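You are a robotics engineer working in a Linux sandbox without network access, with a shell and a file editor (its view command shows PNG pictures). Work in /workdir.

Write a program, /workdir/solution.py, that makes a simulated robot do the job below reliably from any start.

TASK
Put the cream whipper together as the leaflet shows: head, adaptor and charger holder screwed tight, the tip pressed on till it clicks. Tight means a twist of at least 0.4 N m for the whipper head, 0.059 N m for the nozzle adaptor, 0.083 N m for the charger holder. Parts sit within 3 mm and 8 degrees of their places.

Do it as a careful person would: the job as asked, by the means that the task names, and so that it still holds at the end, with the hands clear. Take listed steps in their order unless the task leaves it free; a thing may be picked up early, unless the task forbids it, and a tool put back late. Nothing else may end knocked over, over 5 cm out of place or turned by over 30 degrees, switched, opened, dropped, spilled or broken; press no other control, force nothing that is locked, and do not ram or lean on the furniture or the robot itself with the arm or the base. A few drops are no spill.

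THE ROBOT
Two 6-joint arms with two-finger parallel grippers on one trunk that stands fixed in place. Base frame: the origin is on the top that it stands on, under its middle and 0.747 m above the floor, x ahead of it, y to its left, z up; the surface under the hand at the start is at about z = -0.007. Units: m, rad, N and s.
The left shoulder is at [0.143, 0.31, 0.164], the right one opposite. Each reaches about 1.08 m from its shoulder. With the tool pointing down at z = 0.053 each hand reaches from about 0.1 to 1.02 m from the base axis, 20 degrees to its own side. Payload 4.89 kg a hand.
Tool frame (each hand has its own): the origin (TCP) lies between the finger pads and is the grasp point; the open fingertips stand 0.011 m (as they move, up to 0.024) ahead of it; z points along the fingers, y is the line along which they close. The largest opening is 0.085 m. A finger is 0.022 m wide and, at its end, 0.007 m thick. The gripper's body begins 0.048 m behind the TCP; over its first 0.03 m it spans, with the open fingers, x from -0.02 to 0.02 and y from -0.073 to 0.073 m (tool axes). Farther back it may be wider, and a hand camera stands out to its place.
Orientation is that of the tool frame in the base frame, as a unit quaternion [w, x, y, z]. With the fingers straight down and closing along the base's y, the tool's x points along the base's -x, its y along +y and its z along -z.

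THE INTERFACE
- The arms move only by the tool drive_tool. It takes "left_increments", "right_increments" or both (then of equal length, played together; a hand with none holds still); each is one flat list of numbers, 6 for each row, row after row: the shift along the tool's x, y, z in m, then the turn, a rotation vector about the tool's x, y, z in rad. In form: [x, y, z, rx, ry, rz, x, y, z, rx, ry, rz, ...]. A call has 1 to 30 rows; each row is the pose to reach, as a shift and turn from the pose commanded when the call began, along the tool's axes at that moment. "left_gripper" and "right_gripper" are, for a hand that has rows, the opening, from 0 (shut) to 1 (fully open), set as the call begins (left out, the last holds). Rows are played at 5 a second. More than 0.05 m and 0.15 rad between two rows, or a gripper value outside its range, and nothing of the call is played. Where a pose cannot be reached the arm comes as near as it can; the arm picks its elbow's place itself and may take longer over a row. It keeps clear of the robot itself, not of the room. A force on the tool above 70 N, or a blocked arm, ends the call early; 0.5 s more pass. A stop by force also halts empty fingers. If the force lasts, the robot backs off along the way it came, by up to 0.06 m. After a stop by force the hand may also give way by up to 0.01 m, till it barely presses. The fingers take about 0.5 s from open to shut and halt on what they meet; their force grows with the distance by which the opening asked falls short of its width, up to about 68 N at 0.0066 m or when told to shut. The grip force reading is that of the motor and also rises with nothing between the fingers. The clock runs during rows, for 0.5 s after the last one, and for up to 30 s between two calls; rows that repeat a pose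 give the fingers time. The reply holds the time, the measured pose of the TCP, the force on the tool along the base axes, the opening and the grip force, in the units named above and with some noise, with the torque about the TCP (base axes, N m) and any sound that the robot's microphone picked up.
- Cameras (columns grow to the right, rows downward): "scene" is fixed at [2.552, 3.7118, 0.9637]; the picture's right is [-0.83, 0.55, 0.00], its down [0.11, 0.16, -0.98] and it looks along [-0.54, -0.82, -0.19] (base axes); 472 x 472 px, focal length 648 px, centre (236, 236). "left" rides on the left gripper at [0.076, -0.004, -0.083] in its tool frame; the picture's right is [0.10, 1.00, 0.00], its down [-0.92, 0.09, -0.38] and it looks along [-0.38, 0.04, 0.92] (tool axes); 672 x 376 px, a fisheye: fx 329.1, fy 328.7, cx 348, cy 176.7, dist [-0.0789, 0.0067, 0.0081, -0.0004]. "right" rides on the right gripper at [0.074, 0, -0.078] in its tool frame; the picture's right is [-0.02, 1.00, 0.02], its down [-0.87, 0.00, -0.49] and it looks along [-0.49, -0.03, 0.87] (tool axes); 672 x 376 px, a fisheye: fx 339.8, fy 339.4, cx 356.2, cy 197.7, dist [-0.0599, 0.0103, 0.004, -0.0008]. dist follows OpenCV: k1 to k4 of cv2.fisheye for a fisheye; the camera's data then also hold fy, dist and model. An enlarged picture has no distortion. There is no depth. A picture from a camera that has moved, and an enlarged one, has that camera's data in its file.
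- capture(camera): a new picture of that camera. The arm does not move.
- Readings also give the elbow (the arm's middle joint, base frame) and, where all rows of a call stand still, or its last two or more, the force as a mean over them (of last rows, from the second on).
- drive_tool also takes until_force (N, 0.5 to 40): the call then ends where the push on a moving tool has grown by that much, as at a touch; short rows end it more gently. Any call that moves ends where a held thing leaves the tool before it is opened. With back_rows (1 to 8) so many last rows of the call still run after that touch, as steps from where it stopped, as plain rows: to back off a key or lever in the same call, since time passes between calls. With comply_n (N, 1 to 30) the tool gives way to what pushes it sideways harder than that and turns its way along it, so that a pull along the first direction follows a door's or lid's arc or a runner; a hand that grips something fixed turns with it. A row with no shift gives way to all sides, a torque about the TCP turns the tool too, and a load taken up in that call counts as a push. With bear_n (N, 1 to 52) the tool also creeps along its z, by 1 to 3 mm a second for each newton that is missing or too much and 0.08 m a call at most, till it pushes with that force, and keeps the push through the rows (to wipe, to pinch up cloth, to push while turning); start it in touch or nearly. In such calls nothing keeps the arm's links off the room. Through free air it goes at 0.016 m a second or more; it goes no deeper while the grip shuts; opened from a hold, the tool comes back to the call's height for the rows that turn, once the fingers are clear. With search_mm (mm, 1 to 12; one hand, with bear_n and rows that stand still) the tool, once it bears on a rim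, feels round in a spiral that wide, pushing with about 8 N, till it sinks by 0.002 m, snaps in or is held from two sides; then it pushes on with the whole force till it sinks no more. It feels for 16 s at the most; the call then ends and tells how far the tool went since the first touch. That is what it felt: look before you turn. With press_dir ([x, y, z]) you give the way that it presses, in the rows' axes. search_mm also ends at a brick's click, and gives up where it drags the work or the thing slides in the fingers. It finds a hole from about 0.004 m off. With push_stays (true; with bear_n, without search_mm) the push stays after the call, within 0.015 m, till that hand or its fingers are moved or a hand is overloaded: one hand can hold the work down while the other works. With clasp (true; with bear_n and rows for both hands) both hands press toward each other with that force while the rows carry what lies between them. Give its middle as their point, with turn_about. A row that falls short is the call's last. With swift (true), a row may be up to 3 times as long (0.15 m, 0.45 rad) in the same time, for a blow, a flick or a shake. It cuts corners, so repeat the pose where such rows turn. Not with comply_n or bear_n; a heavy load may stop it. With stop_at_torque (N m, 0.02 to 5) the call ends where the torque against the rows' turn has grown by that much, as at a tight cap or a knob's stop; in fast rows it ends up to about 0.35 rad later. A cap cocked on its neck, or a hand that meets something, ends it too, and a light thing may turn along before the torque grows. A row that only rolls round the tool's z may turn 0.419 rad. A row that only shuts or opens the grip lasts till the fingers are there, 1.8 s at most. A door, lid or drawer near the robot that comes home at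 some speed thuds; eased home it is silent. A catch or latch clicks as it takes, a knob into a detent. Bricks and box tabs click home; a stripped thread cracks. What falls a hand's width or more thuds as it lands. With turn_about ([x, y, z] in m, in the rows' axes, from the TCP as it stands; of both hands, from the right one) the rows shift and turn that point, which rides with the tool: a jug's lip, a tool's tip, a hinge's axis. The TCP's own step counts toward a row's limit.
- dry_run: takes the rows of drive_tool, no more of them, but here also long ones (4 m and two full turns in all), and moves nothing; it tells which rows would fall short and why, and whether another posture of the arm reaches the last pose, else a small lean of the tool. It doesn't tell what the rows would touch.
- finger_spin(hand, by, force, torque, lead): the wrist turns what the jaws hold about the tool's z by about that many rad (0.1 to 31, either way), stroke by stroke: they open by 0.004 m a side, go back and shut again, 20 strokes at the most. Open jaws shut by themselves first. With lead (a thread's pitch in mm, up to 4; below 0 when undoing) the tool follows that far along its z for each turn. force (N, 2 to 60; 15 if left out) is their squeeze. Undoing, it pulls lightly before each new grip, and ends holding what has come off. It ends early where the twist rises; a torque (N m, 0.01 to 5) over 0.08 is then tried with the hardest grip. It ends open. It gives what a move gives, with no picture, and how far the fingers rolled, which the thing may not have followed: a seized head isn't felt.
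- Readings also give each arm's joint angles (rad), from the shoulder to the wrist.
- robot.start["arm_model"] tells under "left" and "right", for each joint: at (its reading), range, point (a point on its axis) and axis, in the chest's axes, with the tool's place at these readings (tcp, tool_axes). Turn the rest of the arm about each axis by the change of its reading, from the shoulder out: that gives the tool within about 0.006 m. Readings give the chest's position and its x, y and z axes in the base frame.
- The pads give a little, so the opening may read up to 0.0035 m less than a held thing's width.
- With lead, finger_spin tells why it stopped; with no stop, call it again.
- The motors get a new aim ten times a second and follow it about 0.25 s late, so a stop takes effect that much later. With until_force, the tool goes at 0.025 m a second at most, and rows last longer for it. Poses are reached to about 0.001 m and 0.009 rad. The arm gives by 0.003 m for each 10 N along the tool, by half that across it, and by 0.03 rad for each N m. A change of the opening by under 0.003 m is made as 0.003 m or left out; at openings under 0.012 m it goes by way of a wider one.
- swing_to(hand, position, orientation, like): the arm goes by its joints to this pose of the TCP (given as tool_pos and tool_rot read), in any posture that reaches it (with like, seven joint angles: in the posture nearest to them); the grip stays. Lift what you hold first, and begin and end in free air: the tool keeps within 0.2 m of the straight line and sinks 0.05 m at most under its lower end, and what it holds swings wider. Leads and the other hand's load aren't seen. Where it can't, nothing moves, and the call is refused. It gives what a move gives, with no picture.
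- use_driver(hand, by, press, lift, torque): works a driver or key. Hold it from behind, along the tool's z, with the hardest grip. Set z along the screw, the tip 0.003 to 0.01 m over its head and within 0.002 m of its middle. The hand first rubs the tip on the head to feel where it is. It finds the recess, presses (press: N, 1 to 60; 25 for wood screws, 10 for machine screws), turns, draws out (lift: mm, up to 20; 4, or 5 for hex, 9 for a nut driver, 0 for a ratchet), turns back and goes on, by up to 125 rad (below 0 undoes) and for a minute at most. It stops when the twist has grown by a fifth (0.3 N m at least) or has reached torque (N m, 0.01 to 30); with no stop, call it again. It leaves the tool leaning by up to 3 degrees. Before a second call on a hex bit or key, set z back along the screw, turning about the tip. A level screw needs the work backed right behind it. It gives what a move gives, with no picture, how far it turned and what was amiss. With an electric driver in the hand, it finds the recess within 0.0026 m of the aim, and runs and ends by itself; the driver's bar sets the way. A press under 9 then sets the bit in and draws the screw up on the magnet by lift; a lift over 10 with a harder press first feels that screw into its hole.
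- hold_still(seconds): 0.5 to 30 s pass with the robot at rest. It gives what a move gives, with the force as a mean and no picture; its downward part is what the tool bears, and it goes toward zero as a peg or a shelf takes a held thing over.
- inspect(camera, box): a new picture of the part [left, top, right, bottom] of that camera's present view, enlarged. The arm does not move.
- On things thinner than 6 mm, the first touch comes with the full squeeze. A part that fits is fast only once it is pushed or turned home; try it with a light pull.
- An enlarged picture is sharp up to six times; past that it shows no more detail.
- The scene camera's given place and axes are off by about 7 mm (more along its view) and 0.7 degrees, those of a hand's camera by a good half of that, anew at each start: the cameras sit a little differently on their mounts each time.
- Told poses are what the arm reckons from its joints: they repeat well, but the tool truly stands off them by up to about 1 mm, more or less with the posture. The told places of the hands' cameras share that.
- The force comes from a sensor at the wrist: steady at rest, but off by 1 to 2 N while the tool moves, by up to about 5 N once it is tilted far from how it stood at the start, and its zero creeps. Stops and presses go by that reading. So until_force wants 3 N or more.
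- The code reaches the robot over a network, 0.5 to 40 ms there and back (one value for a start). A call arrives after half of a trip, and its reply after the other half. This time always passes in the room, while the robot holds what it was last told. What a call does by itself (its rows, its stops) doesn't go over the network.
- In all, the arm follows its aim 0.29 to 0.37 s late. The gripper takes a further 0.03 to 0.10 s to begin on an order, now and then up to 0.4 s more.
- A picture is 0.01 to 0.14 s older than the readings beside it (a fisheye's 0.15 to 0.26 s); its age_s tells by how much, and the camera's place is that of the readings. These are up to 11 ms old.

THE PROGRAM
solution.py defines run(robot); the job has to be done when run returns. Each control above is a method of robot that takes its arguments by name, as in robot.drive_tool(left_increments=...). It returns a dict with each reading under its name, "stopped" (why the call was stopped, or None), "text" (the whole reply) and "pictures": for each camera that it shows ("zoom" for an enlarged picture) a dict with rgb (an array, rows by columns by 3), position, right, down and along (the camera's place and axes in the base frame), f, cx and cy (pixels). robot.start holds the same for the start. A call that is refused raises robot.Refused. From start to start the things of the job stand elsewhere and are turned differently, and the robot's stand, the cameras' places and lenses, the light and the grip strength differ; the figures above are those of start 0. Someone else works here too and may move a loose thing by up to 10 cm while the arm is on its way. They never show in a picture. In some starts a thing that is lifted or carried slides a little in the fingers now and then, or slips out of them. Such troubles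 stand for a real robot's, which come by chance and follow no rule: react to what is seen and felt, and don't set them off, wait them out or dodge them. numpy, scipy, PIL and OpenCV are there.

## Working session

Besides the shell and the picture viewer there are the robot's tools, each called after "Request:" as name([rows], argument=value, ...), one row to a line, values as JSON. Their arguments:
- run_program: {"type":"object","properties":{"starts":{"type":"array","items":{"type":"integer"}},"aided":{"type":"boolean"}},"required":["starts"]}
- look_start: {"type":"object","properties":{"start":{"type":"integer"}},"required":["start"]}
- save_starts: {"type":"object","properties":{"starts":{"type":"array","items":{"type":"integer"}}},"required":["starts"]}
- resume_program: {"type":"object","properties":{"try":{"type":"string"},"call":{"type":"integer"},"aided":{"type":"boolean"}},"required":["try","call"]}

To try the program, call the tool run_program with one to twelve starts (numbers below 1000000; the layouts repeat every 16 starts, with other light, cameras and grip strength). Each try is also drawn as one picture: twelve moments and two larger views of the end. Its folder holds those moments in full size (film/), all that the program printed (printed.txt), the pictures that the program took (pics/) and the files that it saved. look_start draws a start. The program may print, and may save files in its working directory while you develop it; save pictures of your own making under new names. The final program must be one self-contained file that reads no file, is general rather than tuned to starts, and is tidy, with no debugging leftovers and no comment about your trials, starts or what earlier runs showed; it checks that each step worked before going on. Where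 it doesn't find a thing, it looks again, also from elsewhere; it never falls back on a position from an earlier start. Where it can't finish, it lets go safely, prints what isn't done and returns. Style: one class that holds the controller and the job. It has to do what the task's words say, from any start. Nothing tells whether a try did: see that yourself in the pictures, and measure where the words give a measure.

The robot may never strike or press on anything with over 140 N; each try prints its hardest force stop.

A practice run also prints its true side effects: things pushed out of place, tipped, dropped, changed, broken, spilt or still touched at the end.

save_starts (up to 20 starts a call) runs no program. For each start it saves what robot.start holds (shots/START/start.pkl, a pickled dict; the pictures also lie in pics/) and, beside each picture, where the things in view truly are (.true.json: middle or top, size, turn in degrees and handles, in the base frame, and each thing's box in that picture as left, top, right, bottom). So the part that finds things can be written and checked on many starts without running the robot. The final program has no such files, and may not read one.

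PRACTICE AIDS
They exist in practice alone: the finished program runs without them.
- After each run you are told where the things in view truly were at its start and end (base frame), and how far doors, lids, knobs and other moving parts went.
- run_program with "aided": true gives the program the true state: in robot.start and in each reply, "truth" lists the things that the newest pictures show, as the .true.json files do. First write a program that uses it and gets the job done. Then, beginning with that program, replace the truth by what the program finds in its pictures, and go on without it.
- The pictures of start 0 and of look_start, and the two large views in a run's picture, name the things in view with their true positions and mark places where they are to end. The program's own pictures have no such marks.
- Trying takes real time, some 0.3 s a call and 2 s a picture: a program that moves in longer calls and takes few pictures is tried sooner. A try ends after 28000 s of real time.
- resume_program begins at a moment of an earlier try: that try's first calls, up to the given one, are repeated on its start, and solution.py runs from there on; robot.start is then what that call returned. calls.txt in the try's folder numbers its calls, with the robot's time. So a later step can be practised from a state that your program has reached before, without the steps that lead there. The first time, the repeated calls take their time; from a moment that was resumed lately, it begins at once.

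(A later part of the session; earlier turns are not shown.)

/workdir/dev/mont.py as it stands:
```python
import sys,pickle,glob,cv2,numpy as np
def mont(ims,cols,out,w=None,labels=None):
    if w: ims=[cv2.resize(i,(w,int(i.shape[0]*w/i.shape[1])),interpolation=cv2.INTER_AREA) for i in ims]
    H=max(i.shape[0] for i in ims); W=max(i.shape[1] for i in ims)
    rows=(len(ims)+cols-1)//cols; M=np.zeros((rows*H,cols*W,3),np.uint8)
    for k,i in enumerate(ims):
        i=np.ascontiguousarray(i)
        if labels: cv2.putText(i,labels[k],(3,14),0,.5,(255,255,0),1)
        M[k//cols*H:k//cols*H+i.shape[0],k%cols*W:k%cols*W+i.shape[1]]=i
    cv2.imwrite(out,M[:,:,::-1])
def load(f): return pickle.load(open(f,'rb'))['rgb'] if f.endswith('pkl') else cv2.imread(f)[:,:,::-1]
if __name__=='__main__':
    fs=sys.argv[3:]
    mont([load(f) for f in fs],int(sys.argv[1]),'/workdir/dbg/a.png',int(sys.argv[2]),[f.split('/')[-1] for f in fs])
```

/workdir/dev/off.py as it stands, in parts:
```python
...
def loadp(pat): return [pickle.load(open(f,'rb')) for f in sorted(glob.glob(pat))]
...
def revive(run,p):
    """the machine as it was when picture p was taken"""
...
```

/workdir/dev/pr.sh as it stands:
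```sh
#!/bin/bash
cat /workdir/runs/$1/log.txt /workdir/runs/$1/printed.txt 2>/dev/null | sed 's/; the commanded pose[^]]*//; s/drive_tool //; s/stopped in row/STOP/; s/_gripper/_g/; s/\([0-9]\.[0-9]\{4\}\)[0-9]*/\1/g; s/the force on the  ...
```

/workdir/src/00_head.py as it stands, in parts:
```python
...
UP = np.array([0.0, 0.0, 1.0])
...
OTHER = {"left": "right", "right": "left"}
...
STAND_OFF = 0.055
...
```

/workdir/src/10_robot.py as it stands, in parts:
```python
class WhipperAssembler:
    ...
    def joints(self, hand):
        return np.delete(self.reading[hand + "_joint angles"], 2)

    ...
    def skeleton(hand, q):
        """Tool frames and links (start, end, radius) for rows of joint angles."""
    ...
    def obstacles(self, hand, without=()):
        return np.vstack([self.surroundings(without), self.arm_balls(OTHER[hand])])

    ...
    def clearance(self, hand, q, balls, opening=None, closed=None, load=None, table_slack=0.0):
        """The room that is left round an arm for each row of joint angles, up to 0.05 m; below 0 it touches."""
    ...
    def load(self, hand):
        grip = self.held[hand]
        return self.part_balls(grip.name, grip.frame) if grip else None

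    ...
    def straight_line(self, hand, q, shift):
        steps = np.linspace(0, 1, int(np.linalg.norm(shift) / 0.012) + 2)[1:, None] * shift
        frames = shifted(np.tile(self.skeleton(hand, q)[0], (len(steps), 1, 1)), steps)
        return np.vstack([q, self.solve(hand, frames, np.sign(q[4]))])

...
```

```bash
cd /workdir; cat src/45_act.py; cat dev/full.py dev/f.sh dev/fr.sh
```

```text
    # ------------------------------------------------------------------ taking and putting down

    def grasp(self, hand, name, carried=False):
        """Shuts the jaws on a part and checks that it is between them."""
        self.set_jaws(hand, 0)
        tool, width, wanted = self.tool(hand), self.width(hand), 2 * self.radius(name)
        if not (0.008 if name == "gasket" else wanted - 5 * MM) < width < wanted + 3 * MM:
            self.set_jaws(hand, max(width, wanted) + JAW_PLAY)
            self.forget(name)
            raise RuntimeError(f"the {name} is not between the fingers")
        frame = np.linalg.inv(tool) @ (self.gripped(name, tool) if name == "gasket" else self.parts[name])
        if carried:
            frame = pose(frame[:3, 3] * [1, 0, 1], frame[:3, 2] * [1, 0, 1], frame[:3, 0])
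        self.held[hand] = SimpleNamespace(name=name, frame=frame, width=width, pick=tool, carried=carried)

    def release(self, hand):
        """Opens the jaws and lifts them clear of the part."""
        name, frame = self.held[hand].name, self.tool(hand) @ self.held[hand].frame
        self.set_jaws(hand, 2 * self.radius(name) + JAW_PLAY)
        self.held[hand] = None
        self.note(name, frame)
        self.withdraw(hand, UP * self.hover(name))

    def measure_grip(self, hand):
        """Sees how a carried part sits in the fingers; gives how far its foot is from where it was thought to be."""
        grip = self.held[hand]
        view = self.zoom_on(hand, grip.name, self.tool(hand) @ grip.frame)
        if abs(self.width(hand) - grip.width) > 4 * MM:
            raise RuntimeError(f"the {grip.name} has left the fingers")
        before, pivot = view.tool @ grip.frame, view.tool @ motion(UP * 0.015)
        spread = np.array([MM, 0.4 * MM, MM, 0.01, 0.05, 0.03 if grip.name == "head" else 0.01, 0])
        squash = self.width(hand) / 2 / self.radius("gasket") if grip.name == "gasket" else 1.0
        frame, quality, _ = self.fit_part([view], grip.name, before, pivot, spread, squash)
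        slid = self.fit_part([view], grip.name, before, pivot, spread * [3, 1, 3, 1, 3, 1, 0], squash)
        if slid[1] > 1.15 * quality:
            frame, quality, _ = slid
        if quality < LEAST_FIT[grip.name]:
            raise RuntimeError(f"the {grip.name} can't be made out in the fingers")
        grip.frame = np.linalg.inv(view.tool) @ frame
        return np.linalg.norm((frame - before)[:3, 3])

    def take(self, hand, name, pick):
        width, grip = 2 * self.radius(name), np.linalg.inv(self.parts[name]) @ pick
        self.park(OTHER[hand])
        self.set_jaws(hand, width + 2 * JAW_PLAY)
        self.go(hand, shifted(pick, UP * self.hover(name)))
        self.sight(hand, name)
        pick = self.parts[name] @ grip
        self.set_jaws(hand, width + JAW_PLAY)
        self.align(hand, shifted(pick, UP * (self.hover(name) - 0.012)), 0.7 * MM)
        self.lower(hand, (self.tool(hand) - pick)[2, 3], 0.025, until_force=6)
        if (self.tool(hand) - pick)[2, 3] > 3 * MM:
            self.forget(name)
            raise RuntimeError(f"the fingers met something above the {name}")
        self.grasp(hand, name, carried=True)
        self.lower(hand, -self.hover(name))
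        self.measure_grip(hand)

    def put_down(self, hand, frame):
        """Puts the carried part down on the table in a given frame."""
        grip = self.held[hand]
        self.go(hand, shifted(frame, UP * 0.03) @ np.linalg.inv(grip.frame))
        self.measure_grip(hand)
        self.align(hand, shifted(frame, UP * 0.008) @ np.linalg.inv(grip.frame), 2 * MM)
        self.touch(hand, 0.012, 0.008)
        self.release(hand)
        self.forget(grip.name)

    def relocate(self, name, spots=None):
        """Moves a part to one of the spots, or to where it is easier to take, and finds it there."""
        if spots is None:
            spots, room = self.free_spots(np.vstack([self.surroundings([name]), self.helping_arm()]))
            reach = [np.linalg.norm((spots - SHOULDER * MIRROR[hand])[:, :2], axis=1) for hand in HANDS]
            merit = np.minimum(room, 0.14) - 0.2 * np.maximum(np.abs(np.array(reach) - 0.58).max(0), 0.08)
            spots = spots[np.argsort(-merit - self.random.normal(size=len(spots)) * (0.005 + 0.03 * self.variety))[:8]]
        move = self.choose_move(name, spots, [hand for hand in HANDS if not self.held[hand]])
        if not move and self.steadied():
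            self.let_go()
            move = self.choose_move(name, spots, HANDS)
        if not move:
            raise RuntimeError(f"no hand can take the {name}")
        hand, pick, place = move
        frame = place @ np.linalg.inv(pick) @ self.parts[name]
        self.take(hand, name, pick)
        self.put_down(hand, frame)
        self.locate(name)

    def locate(self, name):
        if name not in self.parts and not self.search(name):
            self.let_go()
            raise RuntimeError(f"the {name} is nowhere to be seen")

    # ------------------------------------------------------------------ steadying the bottle

    def steadied(self):
        return self.helper is not None and self.held[self.helper] is not None and not self.held[self.helper].carried

    def helping_arm(self):
        """Balls that fill the helping arm while it steadies the bottle."""
        if self.hold is None:
            return np.zeros((0, 4))
        return self.arm_balls(self.helper, self.hold, 2 * self.radius("bottle"))

    def top_part(self):
        return "head" if "head" in self.fitted else "bottle"

    def arrange(self):
        """Sees to it that the bottle stands where one hand can steady it and the other can work on it."""
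        def in_place():
            frame = self.parts["bottle"]
            return self.site is not None and frame[2, 2] > 0.99 and np.linalg.norm(frame[:3, 3] - self.site) < 0.008

        self.locate("bottle")
        for _ in range(4):
            if self.steadied() or in_place():
                return
            self.hold = self.site = None
            found = self.choose_site()
            if len(self.fitted) > 1 and not found:
                break
            if not in_place():
                self.relocate("bottle", self.site[None] if found else None)
        raise RuntimeError("the bottle can't be steadied")

    def steady(self):
        if self.steadied():
            return
        hand = self.helper
        self.park(self.worker)
        self.set_jaws(hand, OPEN)
        hold = self.skeleton(hand, self.hold)[0][0]
        self.go(hand, self.straight_line(hand, self.hold, -hold[:3, 2] * STAND_OFF)[-1])
        hold = shifted(hold, (self.parts["bottle"][:3, 3] - self.site) * [1, 1, 0])
        self.sight(hand, self.top_part())
        self.align(hand, hold @ motion(-UP * (STAND_OFF - 0.005)), MM)
        try:
            self.align(hand, hold, MM)
            self.grasp(hand, "bottle")
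        except RuntimeError:
            self.set_jaws(hand, OPEN)
            self.withdraw(hand, -hold[:3, 2] * STAND_OFF)
            raise

    def let_go(self):
        if self.steadied():
            self.park(self.worker)
            self.set_jaws(self.helper, OPEN)
            self.held[self.helper] = None
            self.withdraw(self.helper, -self.tool(self.helper)[:3, 2] * STAND_OFF)

    # ------------------------------------------------------------------ fitting the parts

    def foot_above(self, hand, stage):
        grip = self.held[hand]
        return (self.tool(hand) @ grip.frame)[2, 3] - self.seat(grip.name, stage)[2]

    def set_on(self, name):
        """Carries the part in the working hand to its seat and lowers it as far as it goes."""
        hand, grip = self.worker, self.held[self.worker]
        for _ in range(4):
            score, place = self.choose_place(hand, name, grip.frame, self.joints(hand), self.helping_arm())
            if score == -np.inf:
                raise RuntimeError(f"the {name} can't be set on in this grip")
            self.go(hand, shifted(place, self.seat(name, 0) - self.seat(name, 1) + UP * 0.02), low=True)
            if self.measure_grip(hand) < 2 * MM:
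                break
        frame = pose(self.seat(name, 0) + UP * 0.005, UP, (self.tool(hand) @ grip.frame)[:3, 0])
        self.align(hand, frame @ np.linalg.inv(grip.frame))
        self.touch(hand, self.foot_above(hand, 2) + 2 * MM)
        slack = (8 if name in ("adaptor", "holder") else 2) * MM
        if self.foot_above(hand, 1) > slack:
            self.press(hand, 10 if name in TWISTS else 20, search_mm=3)
        if abs(self.width(hand) - grip.width) > 4 * MM or self.foot_above(hand, 0) > (MM if name == "gasket" else -MM):
            raise RuntimeError(f"the {name} did not go on")
        grip.carried = False
        self.note(name, self.tool(hand) @ grip.frame)

    def come_over(self, name, height, opening, closed, turning=False):
        """Brings the working hand, pointing down, over a part on the whipper.

        Gives how far it has to go down for the fingertips to be at a height on the part.
        """
        hand, frame = self.worker, self.parts[name]
        foot = np.r_[self.seat(name, 1)[:2], frame[2, 3]]
        frames = pose(foot + UP * (height + self.fingertip(closed)), -UP, heading(np.radians(np.arange(0, 360, 5))))
        q = self.solve(hand, frames)
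        room = self.clearance(hand, q, self.obstacles(hand, [name, "bottle", "gasket"]), opening, closed)
        if name == "head":
            room[np.abs(frames[:, :3, 1] @ frame[:3, 1]) > 0.65] = -1
        ease = self.roll_left(hand, q) if turning else -np.abs(q - self.joints(hand))[:, 5]
        best = np.argmax(100 * np.minimum(room, 0.006) + 0.1 * np.nan_to_num(ease))
        if room[best] < -MM:
            raise RuntimeError(f"there is no room above the {name}")
        drop = self.length("valve port" if name == "head" else name) - height + 0.008
        self.set_jaws(hand, opening)
        self.go(hand, shifted(frames[best], UP * (drop + 0.014)), low=True)
        self.align(hand, shifted(frames[best], UP * drop), 0.35 * MM if turning else 0.7 * MM)
        return (self.tool(hand) - frames[best])[2, 3]

    def reach_round(self, name):
        """Puts the open fingers round a part on the whipper from above, with the wrist wound back."""
        hand, width = self.worker, 2 * self.radius(name)
        if self.held[hand]:
            self.release(hand)
        self.parts[name][2, 3] = min(self.parts[name][2, 3], self.seat(name, 1)[2])
        height = (GRIPS[name][0] + 1) * MM * self.scale
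        drop = self.come_over(name, height, width + JAW_PLAY, width, turning=True)
        if self.lower(hand, drop, 0.025, until_force=6)["stopped"]:
            self.forget(name)
            raise RuntimeError(f"the fingers met something above the {name}")

    def wind_down(self, name):
        """Screws a part down in long strokes until the twist rises."""
        hand = self.worker
        for _ in range(16):
            if not self.held[hand] or self.roll_left(hand, self.joints(hand)) < 0.5:
                self.reach_round(name)
                self.grasp(hand, name)
            angle = min(self.roll_left(hand, self.joints(hand)), 2.99)
            if self.turn(hand, self.seat(name, 1), angle, 0.39 * MM * self.scale * angle, stop_at_torque=0.3)["stopped"]:
                break
        self.reach_round(name)

    def spin_down(self, name):
        """Spins a light part down between the fingers until the twist rises."""
        hand = self.worker
        self.reach_round(name)
        self.grasp(hand, name)
        force, torque = (25, 0.25) if name == "holder" else (15, 0.1)
        self.call("finger_spin", hand=hand, by=30, force=force, torque=torque, lead=2.0 * self.scale)
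        self.note(name, self.tool(hand) @ self.held[hand].frame)
        self.held[hand] = None
        if self.roll_left(hand, self.joints(hand)) < 0.7:
            self.roll(hand, -1.2)

    def work_free(self, name):
        """Works a part past a stiff spot with short, firm twists, easing off after each, until it turns lightly."""
        hand, opening = self.worker, 2 * self.radius(name) + JAW_PLAY / 2
        self.reach_round(name)
        unloaded, stroke, light = self.twist(hand), 0.15, 0.0
        for _ in range(STROKES):
            if self.roll_left(hand, self.joints(hand)) < 0.5:
                self.set_jaws(hand, opening)
                self.roll(hand, -2.8)
            if self.roll(hand, stroke, opening=0)["stopped"] or light > 1.2:
                break
            twist = self.twist(hand) - unloaded
            light = light + stroke if twist < 0.2 else 0.0
            if not light:
                self.drive(hand, [(0, 0, 0, 0, 0, 0.01), (0, 0, 0, 0, 0, 0.06 * (twist < 0.52) - stroke)], opening)
                stroke = np.clip(stroke + 0.05 * (0.8 - twist), 0.12, 0.3)
        self.set_jaws(hand, opening)

    def tighten(self, name):
        """Twists the part between the fingers a little at a time, well past tight; gives the twist that it took."""
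        hand, twists = self.worker, [0.0]
        self.rest()
        unloaded = self.twist(hand)
        self.grasp(hand, name)
        for _ in range(25):
            self.drive(hand, [(0, 0, 0, 0, 0, 0.02)] * 3)
            twists.append(self.twist(hand) - unloaded)
            if min(twists[-2:]) > max(1.6 * TWISTS[name], TWISTS[name] + 0.07):
                break
        self.release(hand)
        return sorted(twists)[-2]

    def feel_top(self, name, force=0):
        """Finds a part's height with the fingertips on its top, after pushing it with a force."""
        hand = self.worker
        opening = 0.03 * self.scale if name == "gasket" else 0.0
        self.come_over(name, self.length(name), opening, opening)
        to_foot = self.fingertip(opening) - TIP_GIVE * (1 + force / 50) + self.length(name)
        touched = self.touch(hand, self.tool(hand)[2, 3] - to_foot - self.seat(name, 2)[2] + 5 * MM)
        if touched and force:
            self.press(hand, force)
            if name == "tip" and not self.clicked:
                self.press(hand, 52, rows=20)
        foot = np.r_[self.seat(name, 2)[:2], self.tool(hand)[2, 3] - to_foot]
        self.withdraw(hand, UP * 0.04)
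        self.note(name, pose(foot))
        if not touched:
            self.forget(name)
            raise RuntimeError(f"the {name} is not on its seat")

    def is_home(self, name):
        return abs(self.parts[name][2, 3] - self.seat(name, 2)[2]) < 2.5 * MM

    def screw(self, name):
        """Screws a part down as far as it goes and finds out how far that is."""
        (self.wind_down if name == "head" else self.spin_down)(name)
        twist = self.tighten(name)
        (self.measure if name == "head" else self.feel_top)(name)
        if twist < 1.2 * TWISTS[name]:
            raise RuntimeError(f"the {name} is not tight")

    def fasten(self, name):
        """Screws or pushes a part home and checks that it got there."""
        hand = self.worker
        if name in TWISTS:
            self.screw(name)
            if name == "holder" and not self.is_home(name):
                self.work_free(name)
                self.screw(name)
        else:
            if self.held[hand]:
                self.release(hand)
            self.feel_top(name, 10 if name == "charger" else 50)
        if not self.is_home(name):
            raise RuntimeError(f"the {name} is not home")
        self.fitted[name] = np.linalg.inv(self.parts["bottle"]) @ self.parts[name]


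import pickle, time, traceback, re
np.set_printoptions(precision=4, suppress=True, linewidth=200)
def mm(v): return '(' + ' '.join('%.1f' % (x * 1e3) for x in np.ravel(v)) + ')'
class Dev(WhipperAssembler):
    n = 0; calls = 0; SAVE = True; LIMIT = 5000
    def __init__(s, robot):
        s.truth = {}; s.fresh = set(); s.t0 = time.time(); s.tag = ''; s.heed(robot.start); super().__init__(robot)
    def heed(s, r):
        if r.get('truth'):
            s.fresh = {t['name'].split()[-1] for t in r['truth']}
            for t in r['truth']: s.truth[t['name'].split()[-1]] = t
    def log(s, *a):
        with open('log.txt', 'a') as f: print('#%d' % s.calls, *a, file=f)
    def call(s, control, **k):
        r = super().call(control, **k); s.heed(r); s.calls += 1
        if time.time() - s.t0 > s.LIMIT: print('TIME OUT'); raise SystemExit
        extra = [re.sub(r'; the commanded pose.*', '', l) for l in r['text'].split('\n') if not l.startswith(('left_', 'right_', 'time_s', 'chest', 'head pan', 'left joints', 'right joints')) and 'of its own' not in l and l]
        opts = {a: (round(b, 3) if isinstance(b, float) else b) for a, b in k.items() if 'increments' not in a and a not in ('press_dir', 'turn_about', 'hand') and not ('gripper' in a and b > 0)}
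        h = k.get('hand') or ('left' if 'left_increments' in k else 'right' if 'right_increments' in k else None)
        g = s.reading
        if h and (extra or opts): s.log('   .', h[0].upper(), opts, extra, mm(g[h + '_tool_pos']), 'F', g[h + '_force'], 'M', g[h + '_ft_torque'], 'w', g[h + '_grip_width'])
        if control in ('capture', 'inspect') and s.SAVE:
            h = k['camera']; p = r['pictures']['zoom' if control == 'inspect' else h]
            who = [f.name for f in traceback.extract_stack() if f.name in ('calibrate', 'search', 'examine', 'sight', 'measure', 'measure_grip')]
            p = dict(p, rgb=cv2.imencode('.jpg', p['rgb'][..., :3], [cv2.IMWRITE_JPEG_QUALITY, 97])[1], hand=h, state={k: v for k, v in g.items() if k not in ('pictures', 'text', 'truth')}, truth=dict(s.truth), me=s.state(small=True), calls=s.calls)
            pickle.dump(p, open(f'p{s.calls:04d}_{who[-1] if who else "x"}_{s.tag}.pkl', 'wb'))
        return r
    KEYS = ('parts', 'last_seen', 'fitted', 'scale', 'table', 'walls', 'mount', 'table_tone', 'held', 'worker', 'helper', 'hold', 'site', 'truth', 'calls', 'leaflet', 'clutter', 'edge_distance')
    def state(s, small=False):
        d = {k: getattr(s, k) for k in s.KEYS[:-3 if small else None]}
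        if not small: d['edge_distance'] = d['edge_distance'].astype(np.float16); d['reading0'] = {k: v for k, v in s.reading.items() if k not in ('pictures', 'text', 'truth')}
        return d
    def report(s, e):
        tb = traceback.extract_tb(e.__traceback__)
        s.log('!! SETBACK', repr(e), '<'.join(f.name for f in tb[::-1] if 'super()' not in (f.line or '')))
        pickle.dump(s.state(), open(f'state{s.calls}.pkl', 'wb'))
        if not isinstance(e, RuntimeError): traceback.print_exc(); s.bug = True
    bug = False
    def recover(s):
        if s.bug: raise SystemExit
        super().recover()
    def off(s, n, F=None):
        if n not in s.fresh or (F is None and n not in s.parts): return ''
        t = s.truth[n]; F = s.parts[n] if F is None else F; c = np.array(t['centre'], float); a = np.radians(t['yaw'])
        if n == 'head' and t['tilt'] < 10:
            c = np.r_[c[:2], t['foot_top_z'][0]] - heading(a + np.pi / 2) * (t['size'][1] - t['size'][0]) / 2
            return 'ERR %s yaw %.0f tilt %d' % (mm(F[:3, 3] - c), (np.degrees(np.arctan2(F[1, 0], F[0, 0]) - a) + 180) % 360 - 180, t['tilt'])
        return 'ERR %s tilt %.0f/%d' % (mm(s.middle(n, F) - c), np.degrees(np.arccos(np.clip(F[2, 2], -1, 1))), t['tilt'])
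    def fit_part(s, views, name, *a, **k):
        r = super().fit_part(views, name, *a, **k); s.qs.append(round(float(r[1]), 2)); return r
    qs = []
    def examine(s, n, p):
        s.tag = n; s.qs = []; r = super().examine(n, p); s.log('examine', n, mm(p), r, s.qs, s.off(n), 'scale %.3f' % s.scale if n == 'gasket' else ''); return r
    def sight(s, h, n):
        s.tag = n; s.qs = []; b = s.parts[n]
        try: super().sight(h, n)
        finally: s.log('sight', h, n, s.qs, mm((s.parts[n] - b)[:3, 3]) if n in s.parts else '', s.off(n))
    def measure(s, n):
        s.tag = n; s.qs = []; b = s.parts[n]
        try: super().measure(n)
        finally: s.log('measure', n, s.qs, mm((s.parts[n] - b)[:3, 3]) if n in s.parts else '', s.off(n))
    def measure_grip(s, h):
        g = s.held[h]; s.tag = g.name; s.qs = []; b = g.frame
        try: return super().measure_grip(h)
        finally: s.log('grip', g.name, s.qs, mm((g.frame - b)[:3, 3]), '%.1fdeg' % np.degrees(np.linalg.norm(step_between(b, g.frame)[3:])), s.off(g.name, s.tool(h) @ g.frame))
    def feel_table(s, v):
        super().feel_table(v); t = s.truth.get('bottle'); s.log('table', mm(s.table), t and (t['foot_top_z'], 'scale %.3f' % (t['size'][2] / .122)))
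    def choose_site(s):
        t = time.time(); r = super().choose_site(); s.log('SITE', r, s.helper, r and (mm(s.site), mm(s.parts['bottle'][:3, 3]), s.hold.round(2)), '%.0fs' % (time.time() - t)); return r
    def take(s, h, n, pick):
        s.log('TAKE', h, n, 'lean %.0f' % (np.degrees(np.arccos(-pick[2, 2].clip(-1, 1))) * np.sign(pick[2, 0] + 1e-6)), 'to axis %.0f' % np.degrees(np.arccos(np.clip(-pick[:3, 2] @ s.parts[n][:3, 2], -1, 1)))); super().take(h, n, pick)
    def relocate(s, n, spots=None):
        s.log('RELOCATE', n); super().relocate(n, spots)
    def foot_above(s, h, stage):
        r = super().foot_above(h, stage)
        if stage < 2: s.log('foot', s.held[h].name, mm((s.tool(h) @ s.held[h].frame)[:3, 3] - s.seat(s.held[h].name, 1)))
        return r
    def twist(s, h): r = super().twist(h); s.tw.append(r); return r
    tw = []
    def tighten(s, n):
        s.tw = []; r = super().tighten(n); s.log('TWIST', n, '%.2f' % r, s.tw); return r
    def work_free(s, n):
        s.tw = []; log = s.log; s.log = lambda *a: None
        try: super().work_free(n)
        finally: s.log = log; s.log('WORKED', len(s.tw), 'grip', s.reading[s.helper + '_finger_force'], s.tw[:14], s.tw[-14:])
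    def fasten(s, n):
        try: super().fasten(n)
        finally:
            if 'truth' in s.robot.start and 'bottle' in s.parts: s.tag = n; s.zoom(s.helper, s.parts['bottle'][:3, 3] + UP * .165 * s.scale, .06)
            if n in s.parts: s.log('HOME', n, mm(s.parts[n][2, 3] - s.seat(n, 2)[2]), s.off(n))
    def persist(s, step, *a):
        r = super().persist(step, *a); s.log('=====', step.__name__, *a, r, 'sim %.0fs real %.0fs' % (s.reading['time_s'], time.time() - s.t0))
        pickle.dump(s.state(), open(f'state{s.calls}.pkl', 'wb')); return r
def run(robot):
    try: Dev(robot).assemble()
    except SystemExit: pass
#!/bin/bash
cd /workdir/dev; ./mk.sh ../src/[0-5]*.py full.py "$@"; python3 -m py_compile ../solution.py; python3 -m pyflakes ../solution.py 2>/dev/null
#!/bin/bash
# fr.sh RUN CALL files : build with the program's state of that run at (or just before) that call; files define exp(s)
cd /workdir/dev; python3 - "$1" "$2" <<'P' > /tmp/state.py
import sys,glob,re,pickle,base64,zlib
from types import SimpleNamespace
run,call=sys.argv[1],int(sys.argv[2])
S=sorted((int(re.findall(r'state(\d+)',f)[0]),f) for f in glob.glob(f'/workdir/runs/{run}/state*.pkl')); S=[x for x in S if x[0]<=call]
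d=pickle.load(open(S[-1][1],'rb'))
P=sorted((int(re.findall(r'/p(\d+)_',f)[0]),f) for f in glob.glob(f'/workdir/runs/{run}/p0*.pkl')); P=[x for x in P if S[-1][0]<x[0]<=call]
if P: d.update(pickle.load(open(P[-1][1],'rb'))['me'])
d['calls']=call
print("STATE=%r"%base64.b64encode(zlib.compress(pickle.dumps(d))).decode())
print('''
def run(robot):
    import base64, zlib
    Dev.SAVE = False; s = Dev(robot); n = s.calls; Dev.SAVE = True; t = s.truth
    s.__dict__.update(pickle.loads(zlib.decompress(base64.b64decode(STATE)))); s.calls += n; s.truth.update(t); s.edge_distance = s.edge_distance.astype(float)
    try: exp(s)
    except SystemExit: pass
''')
P
shift; shift; ./f.sh /tmp/state.py "$@"
```

```bash
cd /workdir; for n in 96 105; do echo "== $n"; dev/pr.sh 067_start$n 240 | head -34; done; cat dev/off.py; ls runs/067_start96 | head -50
```

```text
== 96
#43    . L {'left_g': 0.0} [] (239.6 150.3 379.4) F [0.3,0.3,-0.6] M [-0.03,0.05,0.0] w 0.0
#45    . L {'until_force': 4} ['STOP 12: force'] (309.7 33.6 17.3) F [0.6,0.0,1.0] M [-0.02,0.06,0.01] w 0.0
#46 table (-6.6) ([-0.007,0.117],'scale 1.008')
#53 examine gasket (380.5 365.2 -6.6) True [0.59,0.12,0.13,0.12,0.6] ERR (0.2 -0.4 0.3) tilt 0/0 scale 1.006
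#61 examine piston (91.5 234.2 -6.6) True [0.35,0.24,0.12,0.13,0.38] ERR (-0.4 0.7 0.3) tilt 0/0 
#68 examine adaptor (352.4 115.6 -6.6) True [0.26,0.26,0.26,0.22,0.34] ERR (-0.5 -0.1 0.5) tilt 87/90 
#75 examine charger (302.5 171.2 -6.6) True [0.38,0.15,0.08,0.08,0.42] ERR (-0.3 0.4 0.0) tilt 0/0 
#82 examine bottle (238.1 247.4 -6.6) True [0.49,0.12,0.11,0.12,0.54] ERR (0.3 0.5 -0.3) tilt 0/0 
#89 examine holder (398.6 271.4 -6.6) True [0.29,0.22,0.29,0.22,0.32] ERR (-0.2 -0.0 -0.2) tilt 90/90 
#97 examine tip (21.8 123.7 -6.6) True [0.21,0.21,0.12,0.11,0.26] ERR (-0.3 0.2 0.4) tilt 90/89 
#104 examine head (537.5 333.1 -6.6) True [0.38,0.16,0.38,0.16,0.45] ERR (0.2 0.1 0.4) yaw -0 tilt 0 
#104 ===== survey True sim 181s real 250s
#104 SITE True right ('(205.0 -35.0 -6.6)','(237.3 254.5 -6.6)',array([ 1.24, 0.4 , 2.65, 1.47,-2.18,-0.  ])) 18s
#104 RELOCATE bottle
#104 TAKE left bottle lean 0 to axis 0
#108 sight left bottle [0.67] (0.4 -0.7 0.0) ERR (0.7 -0.2 -0.3) tilt 0/0
#111    . L {'until_force': 6} [] (237.5 253.4 90.6) F [0.8,0.2,-0.1] M [-0.01,0.11,0.01] w 0.07
#112    . L {'left_g': 0.0} [] (237.2 253.3 90.8) F [0.8,0.2,0.1] M [0.0,0.07,0.01] w 0.0568
#115 grip bottle [0.66,0.66] (0.4 0.3 0.0) 0.2deg ERR (0.6 -0.2 -0.5) tilt 0/0
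#118 grip bottle [0.57,0.57] (0.2 -0.2 -0.1) 0.1deg ERR (-0.6 -0.9 -0.4) tilt 0/0
#120    . L {'until_force': 4} ['STOP 8: force'] (205.0 -35.0 91.0) F [1.0,0.1,-2.9] M [-0.01,0.13,0.0] w 0.0568
#129 examine bottle (205.1 -34.8 -6.6) True [0.51,0.09,0.07,0.08,0.6] ERR (0.1 -0.3 -0.3) tilt 0/0 
#131 !! SETBACK RuntimeError('the right arm found no free way') go<steady<bring<add<persist
#133 !! SETBACK RuntimeError('the right arm found no free way') go<steady<bring<add<persist
#135 !! SETBACK RuntimeError('the right arm found no free way') go<steady<bring<add<persist
#137 !! SETBACK RuntimeError('the right arm found no free way') go<steady<bring<add<persist
#139 !! SETBACK RuntimeError('the right arm found no free way') go<steady<bring<add<persist
#141 !! SETBACK RuntimeError('the right arm found no free way') go<steady<bring<add<persist
#143 !! SETBACK RuntimeError('the right arm found no free way') go<steady<bring<add<persist
#145 !! SETBACK RuntimeError('the right arm found no free way') go<steady<bring<add<persist
#147 !! SETBACK RuntimeError('the right arm found no free way') go<steady<bring<add<persist
#149 !! SETBACK RuntimeError('the right arm found no free way') go<steady<bring<add<persist
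#149 ===== add gasket False sim 260s real 350s
#150 ===== clear_away True sim 261s real 351s
== 105
#43    . L {'left_g': 0.0} [] (240.1 150.6 380.0) F [-0.1,-0.6,-0.4] M [0.1,0.0,0.0] w 0.0
#45    . L {'until_force': 4} ['STOP 11: force'] (239.5 -36.7 22.0) F [-0.5,0.1,0.9] M [-0.01,-0.07,0.01] w 0.0
#46 table (-1.9) ([-0.003,0.12],'scale 1.000')
#53 examine gasket (127.0 -73.1 -1.9) True [0.49,0.15,0.16,0.14,0.6] ERR (0.4 0.2 1.0) tilt 0/0 scale 0.998
#60 examine piston (282.1 -210.6 -1.9) True [0.32,0.18,0.09,0.08,0.39] ERR (-0.7 1.0 0.9) tilt 0/0 
#69 examine adaptor (335.7 -515.6 -1.9) True [0.24,0.23,0.25,0.21,0.31] ERR (-0.2 0.8 0.5) tilt 90/90 
#76 examine charger (579.7 -322.3 -1.9) True [0.18,0.11,0.04,0.04,0.19] ERR (-0.7 -0.3 0.5) tilt 0/0 
#83 examine bottle (312.4 -271.2 -1.9) True [0.48,0.09,0.09,0.1,0.56] ERR (-1.0 0.0 -0.0) tilt 0/0 
#90 examine holder (363.2 -105.8 -1.9) True [0.3,0.25,0.3,0.25,0.31] ERR (-0.6 0.1 0.4) tilt 90/90 
#97 examine tip (267.9 -133.4 -1.9) True [0.38,0.38,0.23,0.23,0.49] ERR (-0.2 0.1 1.9) tilt 90/89 
#104 examine head (219.1 -196.4 -1.9) True [0.37,0.37,0.16,0.16,0.42] ERR (-1.1 0.5 1.1) yaw 0 tilt 0 
#104 ===== survey True sim 182s real 235s
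#104 SITE True left ('(205.0 105.0 -1.9)','(315.0 -280.0 -1.9)',array([-0.29, 0.37, 2.67, 1.47, 0.6 , 0.  ])) 13s
#104 RELOCATE bottle
#104 TAKE left bottle lean 0 to axis 0
#111 sight left bottle [0.6] (0.8 -0.5 0.0) ERR (-0.2 -0.5 -0.0) tilt 0/0
#116    . L {'until_force': 6} [] (316.1 -279.9 94.0) F [-0.2,-0.8,-0.3] M [0.1,-0.02,0.01] w 0.0686
#117    . L {'left_g': 0.0} [] (316.0 -279.9 94.2) F [0.0,-1.2,-0.4] M [0.16,-0.01,0.01] w 0.0551
#120 grip bottle [0.62,0.62] (0.1 -0.0 -0.5) 0.2deg ERR (0.1 -0.5 0.7) tilt 0/0
#123 grip bottle [0.66,0.66] (0.2 -0.1 0.2) 0.2deg ERR (0.1 -0.0 0.5) tilt 0/0
#125    . L {'until_force': 4} ['STOP 8: force'] (205.2 104.8 93.9) F [-0.5,-0.3,-0.2] M [0.09,0.04,0.0] w 0.0545
#134 examine bottle (204.6 104.7 -1.9) True [0.49,0.11,0.11,0.09,0.58] ERR (-1.0 0.4 -0.0) tilt 0/0 
#135 !! SETBACK RuntimeError('the left arm found no free way') go<steady<bring<add<persist
#137 !! SETBACK RuntimeError('the left arm found no free way') go<steady<bring<add<persist
#142    . L {} ['the left forearm leant on something,up to 87 N','hardest press of base,trunk or arm so far: 42 N','stops so far: 1','STOP 5: the arm was blocked'] (159.7 147.7 131.8) F [-3.9,-0.4,4.6] M [0.55,-0.49,0.32] w 0.0851
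#142 !! SETBACK RuntimeError('the left arm did not get through') follow<travel<go<steady<bring<add<persist
#144    . L {} ['hardest press of base,trunk or arm so far: 42 N','stops so far: 1'] (159.7 147.7 191.7) F [-3.7,0.0,3.8] M [0.42,-0.4,0.33] w 0.0851
#145    . L {} ['hardest press of base,trunk or arm so far: 42 N','stops so far: 1'] (159.7 147.7 191.5) F [-3.6,-0.3,3.9] M [0.44,-0.41,0.3] w 0.0851
#145 !! SETBACK RuntimeError('the left arm found no free way') go<steady<bring<add<persist
#147    . L {} ['hardest press of base,trunk or arm so far: 42 N','stops so far: 1'] (159.4 147.5 252.0) F [-3.7,-0.5,4.6] M [0.53,-0.46,0.29] w 0.0851
#148    . L {} ['hardest press of base,trunk or arm so far: 42 N','stops so far: 1'] (159.5 147.5 252.0) F [-3.4,-0.8,4.3] M [0.5,-0.42,0.24] w 0.0851
#148 !! SETBACK RuntimeError('the left arm found no free way') go<steady<bring<add<persist
#150    . L {} ['hardest press of base,trunk or arm so far: 42 N','stops so far: 1'] (159.3 147.4 312.0) F [-4.1,-0.9,3.6] M [0.44,-0.39,0.28] w 0.0851
#151    . L {} ['hardest press of base,trunk or arm so far: 42 N','stops so far: 1'] (159.4 147.4 311.9) F [-4.1,-0.7,3.6] M [0.44,-0.39,0.3] w 0.0851
"""offline harness"""
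import glob,pickle,time,sys
exec(''.join(open(f).read() for f in sorted(glob.glob('/workdir/src/[0-9]*.py'))))
from mont import mont
np.set_printoptions(precision=4,suppress=True,linewidth=170)
def loadp(pat): return [pickle.load(open(f,'rb')) for f in sorted(glob.glob(pat))]
def machine(start):
    return WhipperAssembler(SimpleNamespace(start=pickle.load(open(f'/workdir/shots/{start}/start.pkl','rb'))))
def view(m,p):
    m.reading.update(p['state']); return m.make_view(p['hand'],p)
def draw(m,v,pts,im=None,col=(255,0,255)):
    im=np.ascontiguousarray(v.lens['rgb'][...,:3]).copy() if im is None else im
    for u in m.project(v,pts):
        if np.all(abs(u)<3000): cv2.circle(im,tuple(int(x) for x in np.round(u*8)),10,col,-1,cv2.LINE_AA,3)
    return im
def drawpart(m,v,name,F,im=None,col=(255,0,255),s=None):
    return draw(m,v,m.outline(m.solids(name),v,F@np.diag([MM*(s or m.scale)]*3+[1]))[0],im,col)
def loadj(pat):
    P=loadp(pat if pat.startswith('/') else '/workdir/runs/'+pat)
    for p in P:
        if p['rgb'].ndim<3: p['rgb']=cv2.imdecode(p['rgb'],1)
    return P
def revive(run,p):
    """the machine as it was when picture p was taken"""
    import re
    m=machine(0); fs=sorted(glob.glob(f'/workdir/runs/{run}/state*.pkl'),key=lambda f:int(re.findall(r'state(\d+)',f)[0]))
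    if fs: d=pickle.load(open(fs[0],'rb')); d['edge_distance']=d['edge_distance'].astype(float); m.__dict__.update(d)
    m.__dict__.update(p['me']); m.reading.update(p['state'])
    for h in HANDS:
        for f in sorted(glob.glob(f'/workdir/runs/{run}/p*calibrate*.pkl')):
            c=pickle.load(open(f,'rb'))
            if c['hand']==h and 'dist' in c:
                r=dict(m.reading); m.reading.update(c['state']); m.told_mount[h]=np.linalg.inv(m.tool(h))@pose(c['position'],c['along'],c['right']); m.lens[h]={k:c[k] for k in ('f','fy','cx','cy','dist')}; m.reading=r; break
    return m
calls.txt
film
film.png
log.txt
p0006_calibrate_.pkl
p0007_calibrate_.pkl
p0010_calibrate_.pkl
p0013_calibrate_.pkl
p0016_calibrate_.pkl
p0019_calibrate_.pkl
p0022_calibrate_.pkl
p0024_calibrate_.pkl
p0025_calibrate_.pkl
p0028_calibrate_.pkl
p0031_calibrate_.pkl
p0034_calibrate_.pkl
p0037_calibrate_.pkl
p0040_calibrate_.pkl
p0049_examine_gasket.pkl
p0053_examine_gasket.pkl
p0057_examine_piston.pkl
p0061_examine_piston.pkl
p0064_examine_adaptor.pkl
p0068_examine_adaptor.pkl
p0071_examine_charger.pkl
p0075_examine_charger.pkl
p0078_examine_bottle.pkl
p0082_examine_bottle.pkl
p0085_examine_holder.pkl
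p0089_examine_holder.pkl
p0093_examine_tip.pkl
p0097_examine_tip.pkl
p0100_examine_head.pkl
p0104_examine_head.pkl
p0108_sight_bottle.pkl
p0115_measure_grip_bottle.pkl
p0118_measure_grip_bottle.pkl
p0125_examine_bottle.pkl
p0129_examine_bottle.pkl
pics
printed.txt
solution.py
state104.pkl
state131.pkl
state133.pkl
state135.pkl
state137.pkl
state139.pkl
state141.pkl
state143.pkl
```

```bash
cd /workdir/dev; cat >> off.py <<'E'
def restore(run,call):
    """the machine at a saved state"""
    p=loadp(f'/workdir/runs/{run}/p0006*')[0] if glob.glob(f'/workdir/runs/{run}/p0006*') else loadp(sorted(glob.glob(f'/workdir/runs/{run}/p0*'))[0])[0]
    m=revive(run,p); d=pickle.load(open(f'/workdir/runs/{run}/state{call}.pkl','rb')); d['edge_distance']=d['edge_distance'].astype(float)
    m.reading.update(d.pop('reading0')); m.__dict__.update(d); return m
E
cat > /tmp/a.py <<'E'
exec(open('off.py').read())
for run,c in (('067_start96',131),('067_start103',133),('067_start105',135),('067_start105',142),('067_start107',217)):
    m=restore(run,c); h=m.helper
    hold=m.skeleton(h,m.hold)[0][0]; g=m.straight_line(h,m.hold,-hold[:3,2]*STAND_OFF)[-1]
    print(run,h,'site',m.site,'now',m.joints(h),'hold',m.hold,'goal',g, 'along',hold[:3,2])
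    print('   other',m.joints(OTHER[h]),'clear',m.clearance(h,[m.joints(h),g,m.hold],m.obstacles(h)), 'self only',m.clearance(h,[m.joints(h),g,m.hold],np.array([[5,5,5,.1]])))
    line=m.straight_line(h,g,UP*.3); print('   up',m.clearance(h,line,m.obstacles(h)).round(3))
E
python3 - < /tmp/a.py; cd ..; grep -h SITE runs/067_*/log.txt | cut -c1-200; cat runs/067_start105/printed.txt | head -20; sed -n 138,146p runs/067_start105/calls.txt | cut -c1-400
```

```text
067_start96 right site [ 0.205  -0.035  -0.0066] now [ 0.599 -0.199  0.949  0.749  1.571  0.   ] hold [ 1.2397  0.3994  2.6458  1.4744 -2.1822 -0.    ] goal [ 1.423   0.3924  2.6906  1.5122 -2.3655 -0.    ] along [0.809  0.5878 0.    ]
   other [-0.305 -0.209  0.956  0.75   1.571  0.   ] clear [0.05   0.015  0.0126] self only [0.05  0.015 0.015]
   up [ 0.015  0.023  0.024  0.024  0.024  0.024  0.024  0.024  0.024  0.024  0.024  0.018  0.008 -0.001 -0.01  -0.017 -0.024 -0.03  -0.036 -0.041 -0.045 -0.049 -0.052 -0.055
 -0.058 -0.06  -0.062]
067_start103 left site [ 0.24    0.035  -0.0011] now [ 0.609 -0.194  0.944  0.747  1.58   0.007] hold [ 1.0785  0.368   2.665   1.4621 -2.021  -0.    ] goal [ 1.2306  0.356   2.7346  1.5197 -2.1731 -0.    ] along [ 0.809  -0.5878  0.    ]
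   other [-0.297 -0.201  0.953  0.754  1.573  0.002] clear [0.0436 0.015  0.0111] self only [0.0436 0.015  0.015 ]
   up [ 0.015  0.027  0.038  0.038  0.038  0.037  0.035  0.034  0.029  0.02   0.011  0.004 -0.003 -0.01  -0.015 -0.02  -0.025 -0.029 -0.032 -0.035 -0.038 -0.041 -0.043 -0.044
 -0.046 -0.047 -0.048]
067_start105 left site [ 0.205   0.105  -0.0019] now [ 0.749 -0.382  2.206  1.822  1.576 -2.391] hold [-0.2899  0.371   2.6703  1.4704  0.604   0.    ] goal [-0.5019  0.3751  2.651   1.4553  0.816  -0.    ] along [-0.309  -0.9511 -0.    ]
   other [-0.298 -0.194  0.946  0.747  1.571  0.   ] clear [0.05   0.0125 0.0117] self only [0.05   0.0125 0.015 ]
   up [ 0.013  0.003 -0.005 -0.013 -0.019 -0.024 -0.026 -0.026 -0.023 -0.026 -0.026 -0.025 -0.021 -0.015 -0.008  0.001  0.01   0.014  0.018  0.019  0.019  0.019  0.019  0.019
  0.019  0.019  0.019]
067_start105 left site [ 0.205   0.105  -0.0019] now [-0.119 -0.014  2.515  1.171  0.911 -0.337] hold [-0.2899  0.371   2.6703  1.4704  0.604   0.    ] goal [-0.5019  0.3751  2.651   1.4553  0.816  -0.    ] along [-0.309  -0.9511 -0.    ]
   other [-0.298 -0.194  0.946  0.747  1.571  0.   ] clear [0.002  0.0125 0.0117] self only [0.002  0.0125 0.015 ]
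   up [ 0.013  0.003 -0.005 -0.013 -0.019 -0.024 -0.026 -0.026 -0.023 -0.026 -0.026 -0.025 -0.021 -0.015 -0.008  0.001  0.01   0.014  0.018  0.019  0.019  0.019  0.019  0.019
  0.019  0.019  0.019]
067_start107 left site [ 0.275  0.035 -0.001] now [ 0.754 -0.12   2.014  1.899  1.569  1.794] hold [ 0.9268  0.3666  2.6687  1.4646 -1.8693 -0.    ] goal [ 1.0352  0.3527  2.7635  1.5454 -1.9777 -0.    ] along [ 0.809  -0.5878  0.    ]
   other [-0.304 -0.201  0.949  0.749  1.566  0.   ] clear [0.05   0.015  0.0098] self only [0.05  0.015 0.015]
   up [0.015 0.027 0.036 0.032 0.027 0.024 0.022 0.02  0.02  0.02  0.021 0.024 0.027 0.031 0.036 0.041 0.047 0.05  0.05  0.049 0.047 0.046 0.045 0.044 0.044 0.043 0.043]
#206 SITE True right ('(485.3 48.0 -2.3)', '(485.3 48.0 -2.3)', array([ 0.25,  0.56,  2.14,  1.13, -0.56,  0.  ])) 28s
#103 SITE True left ('(275.0 0.0 -4.4)', '(549.2 -267.8 -4.4)', array([ 1.02,  0.41,  2.56,  1.4 , -1.96, -0.  ])) 36s
#104 SITE True left ('(205.0 35.0 -4.8)', '(198.5 -382.3 -4.8)', array([ 1.24,  0.39,  2.65,  1.47, -2.18, -0.  ])) 33s
#104 SITE True left ('(240.0 35.0 -1.1)', '(230.0 -257.5 -2.2)', array([ 1.08,  0.37,  2.66,  1.46, -2.02, -0.  ])) 14s
#102 SITE True right ('(380.0 -140.0 -4.0)', '(395.1 245.8 -1.6)', array([ 0.67,  0.38,  2.66,  1.47, -2.03, -0.  ])) 45s
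#104 SITE True left ('(205.0 105.0 -1.9)', '(315.0 -280.0 -1.9)', array([-0.29,  0.37,  2.67,  1.47,  0.6 ,  0.  ])) 13s
#105 SITE True left ('(275.0 35.0 -1.0)', '(380.4 -518.8 -1.0)', array([ 0.93,  0.37,  2.67,  1.46, -1.87, -0.  ])) 23s
#105 SITE True left ('(135.0 -105.0 -8.4)', '(194.5 -38.1 -8.4)', array([ 0.73,  0.44,  2.5 ,  1.38, -0.63,  0.  ])) 42s
#103 SITE True left ('(275.0 70.0 -8.2)', '(214.8 -394.2 -8.2)', array([ 1.07,  0.41,  2.63,  1.47, -2.22, -0.  ])) 16s
#104 SITE True right ('(205.0 -35.0 -6.6)', '(237.3 254.5 -6.6)', array([ 1.24,  0.4 ,  2.65,  1.47, -2.18, -0.  ])) 18s
#103 SITE True right ('(310.0 -210.0 -5.9)', '(174.0 -50.3 -5.9)', array([-0.65,  0.42,  2.54,  1.39,  0.76,  0.  ])) 22s
#103 SITE True right ('(415.0 -350.0 -0.9)', '(231.3 -324.9 1.3)', array([-1.1 ,  0.4 ,  2.56,  1.38,  0.57,  0.  ])) 38s
Not done: gasket, head, piston, adaptor, charger, holder, tip not fitted.
138 254.9 s hold_still
139 256.0 s drive_tool
140 261.1 s drive_tool
141 265.4 s drive_tool
142 267.7 s drive_tool
143 268.7 s hold_still
144 270.2 s drive_tool
145 271.3 s drive_tool
146 273.1 s hold_still
```

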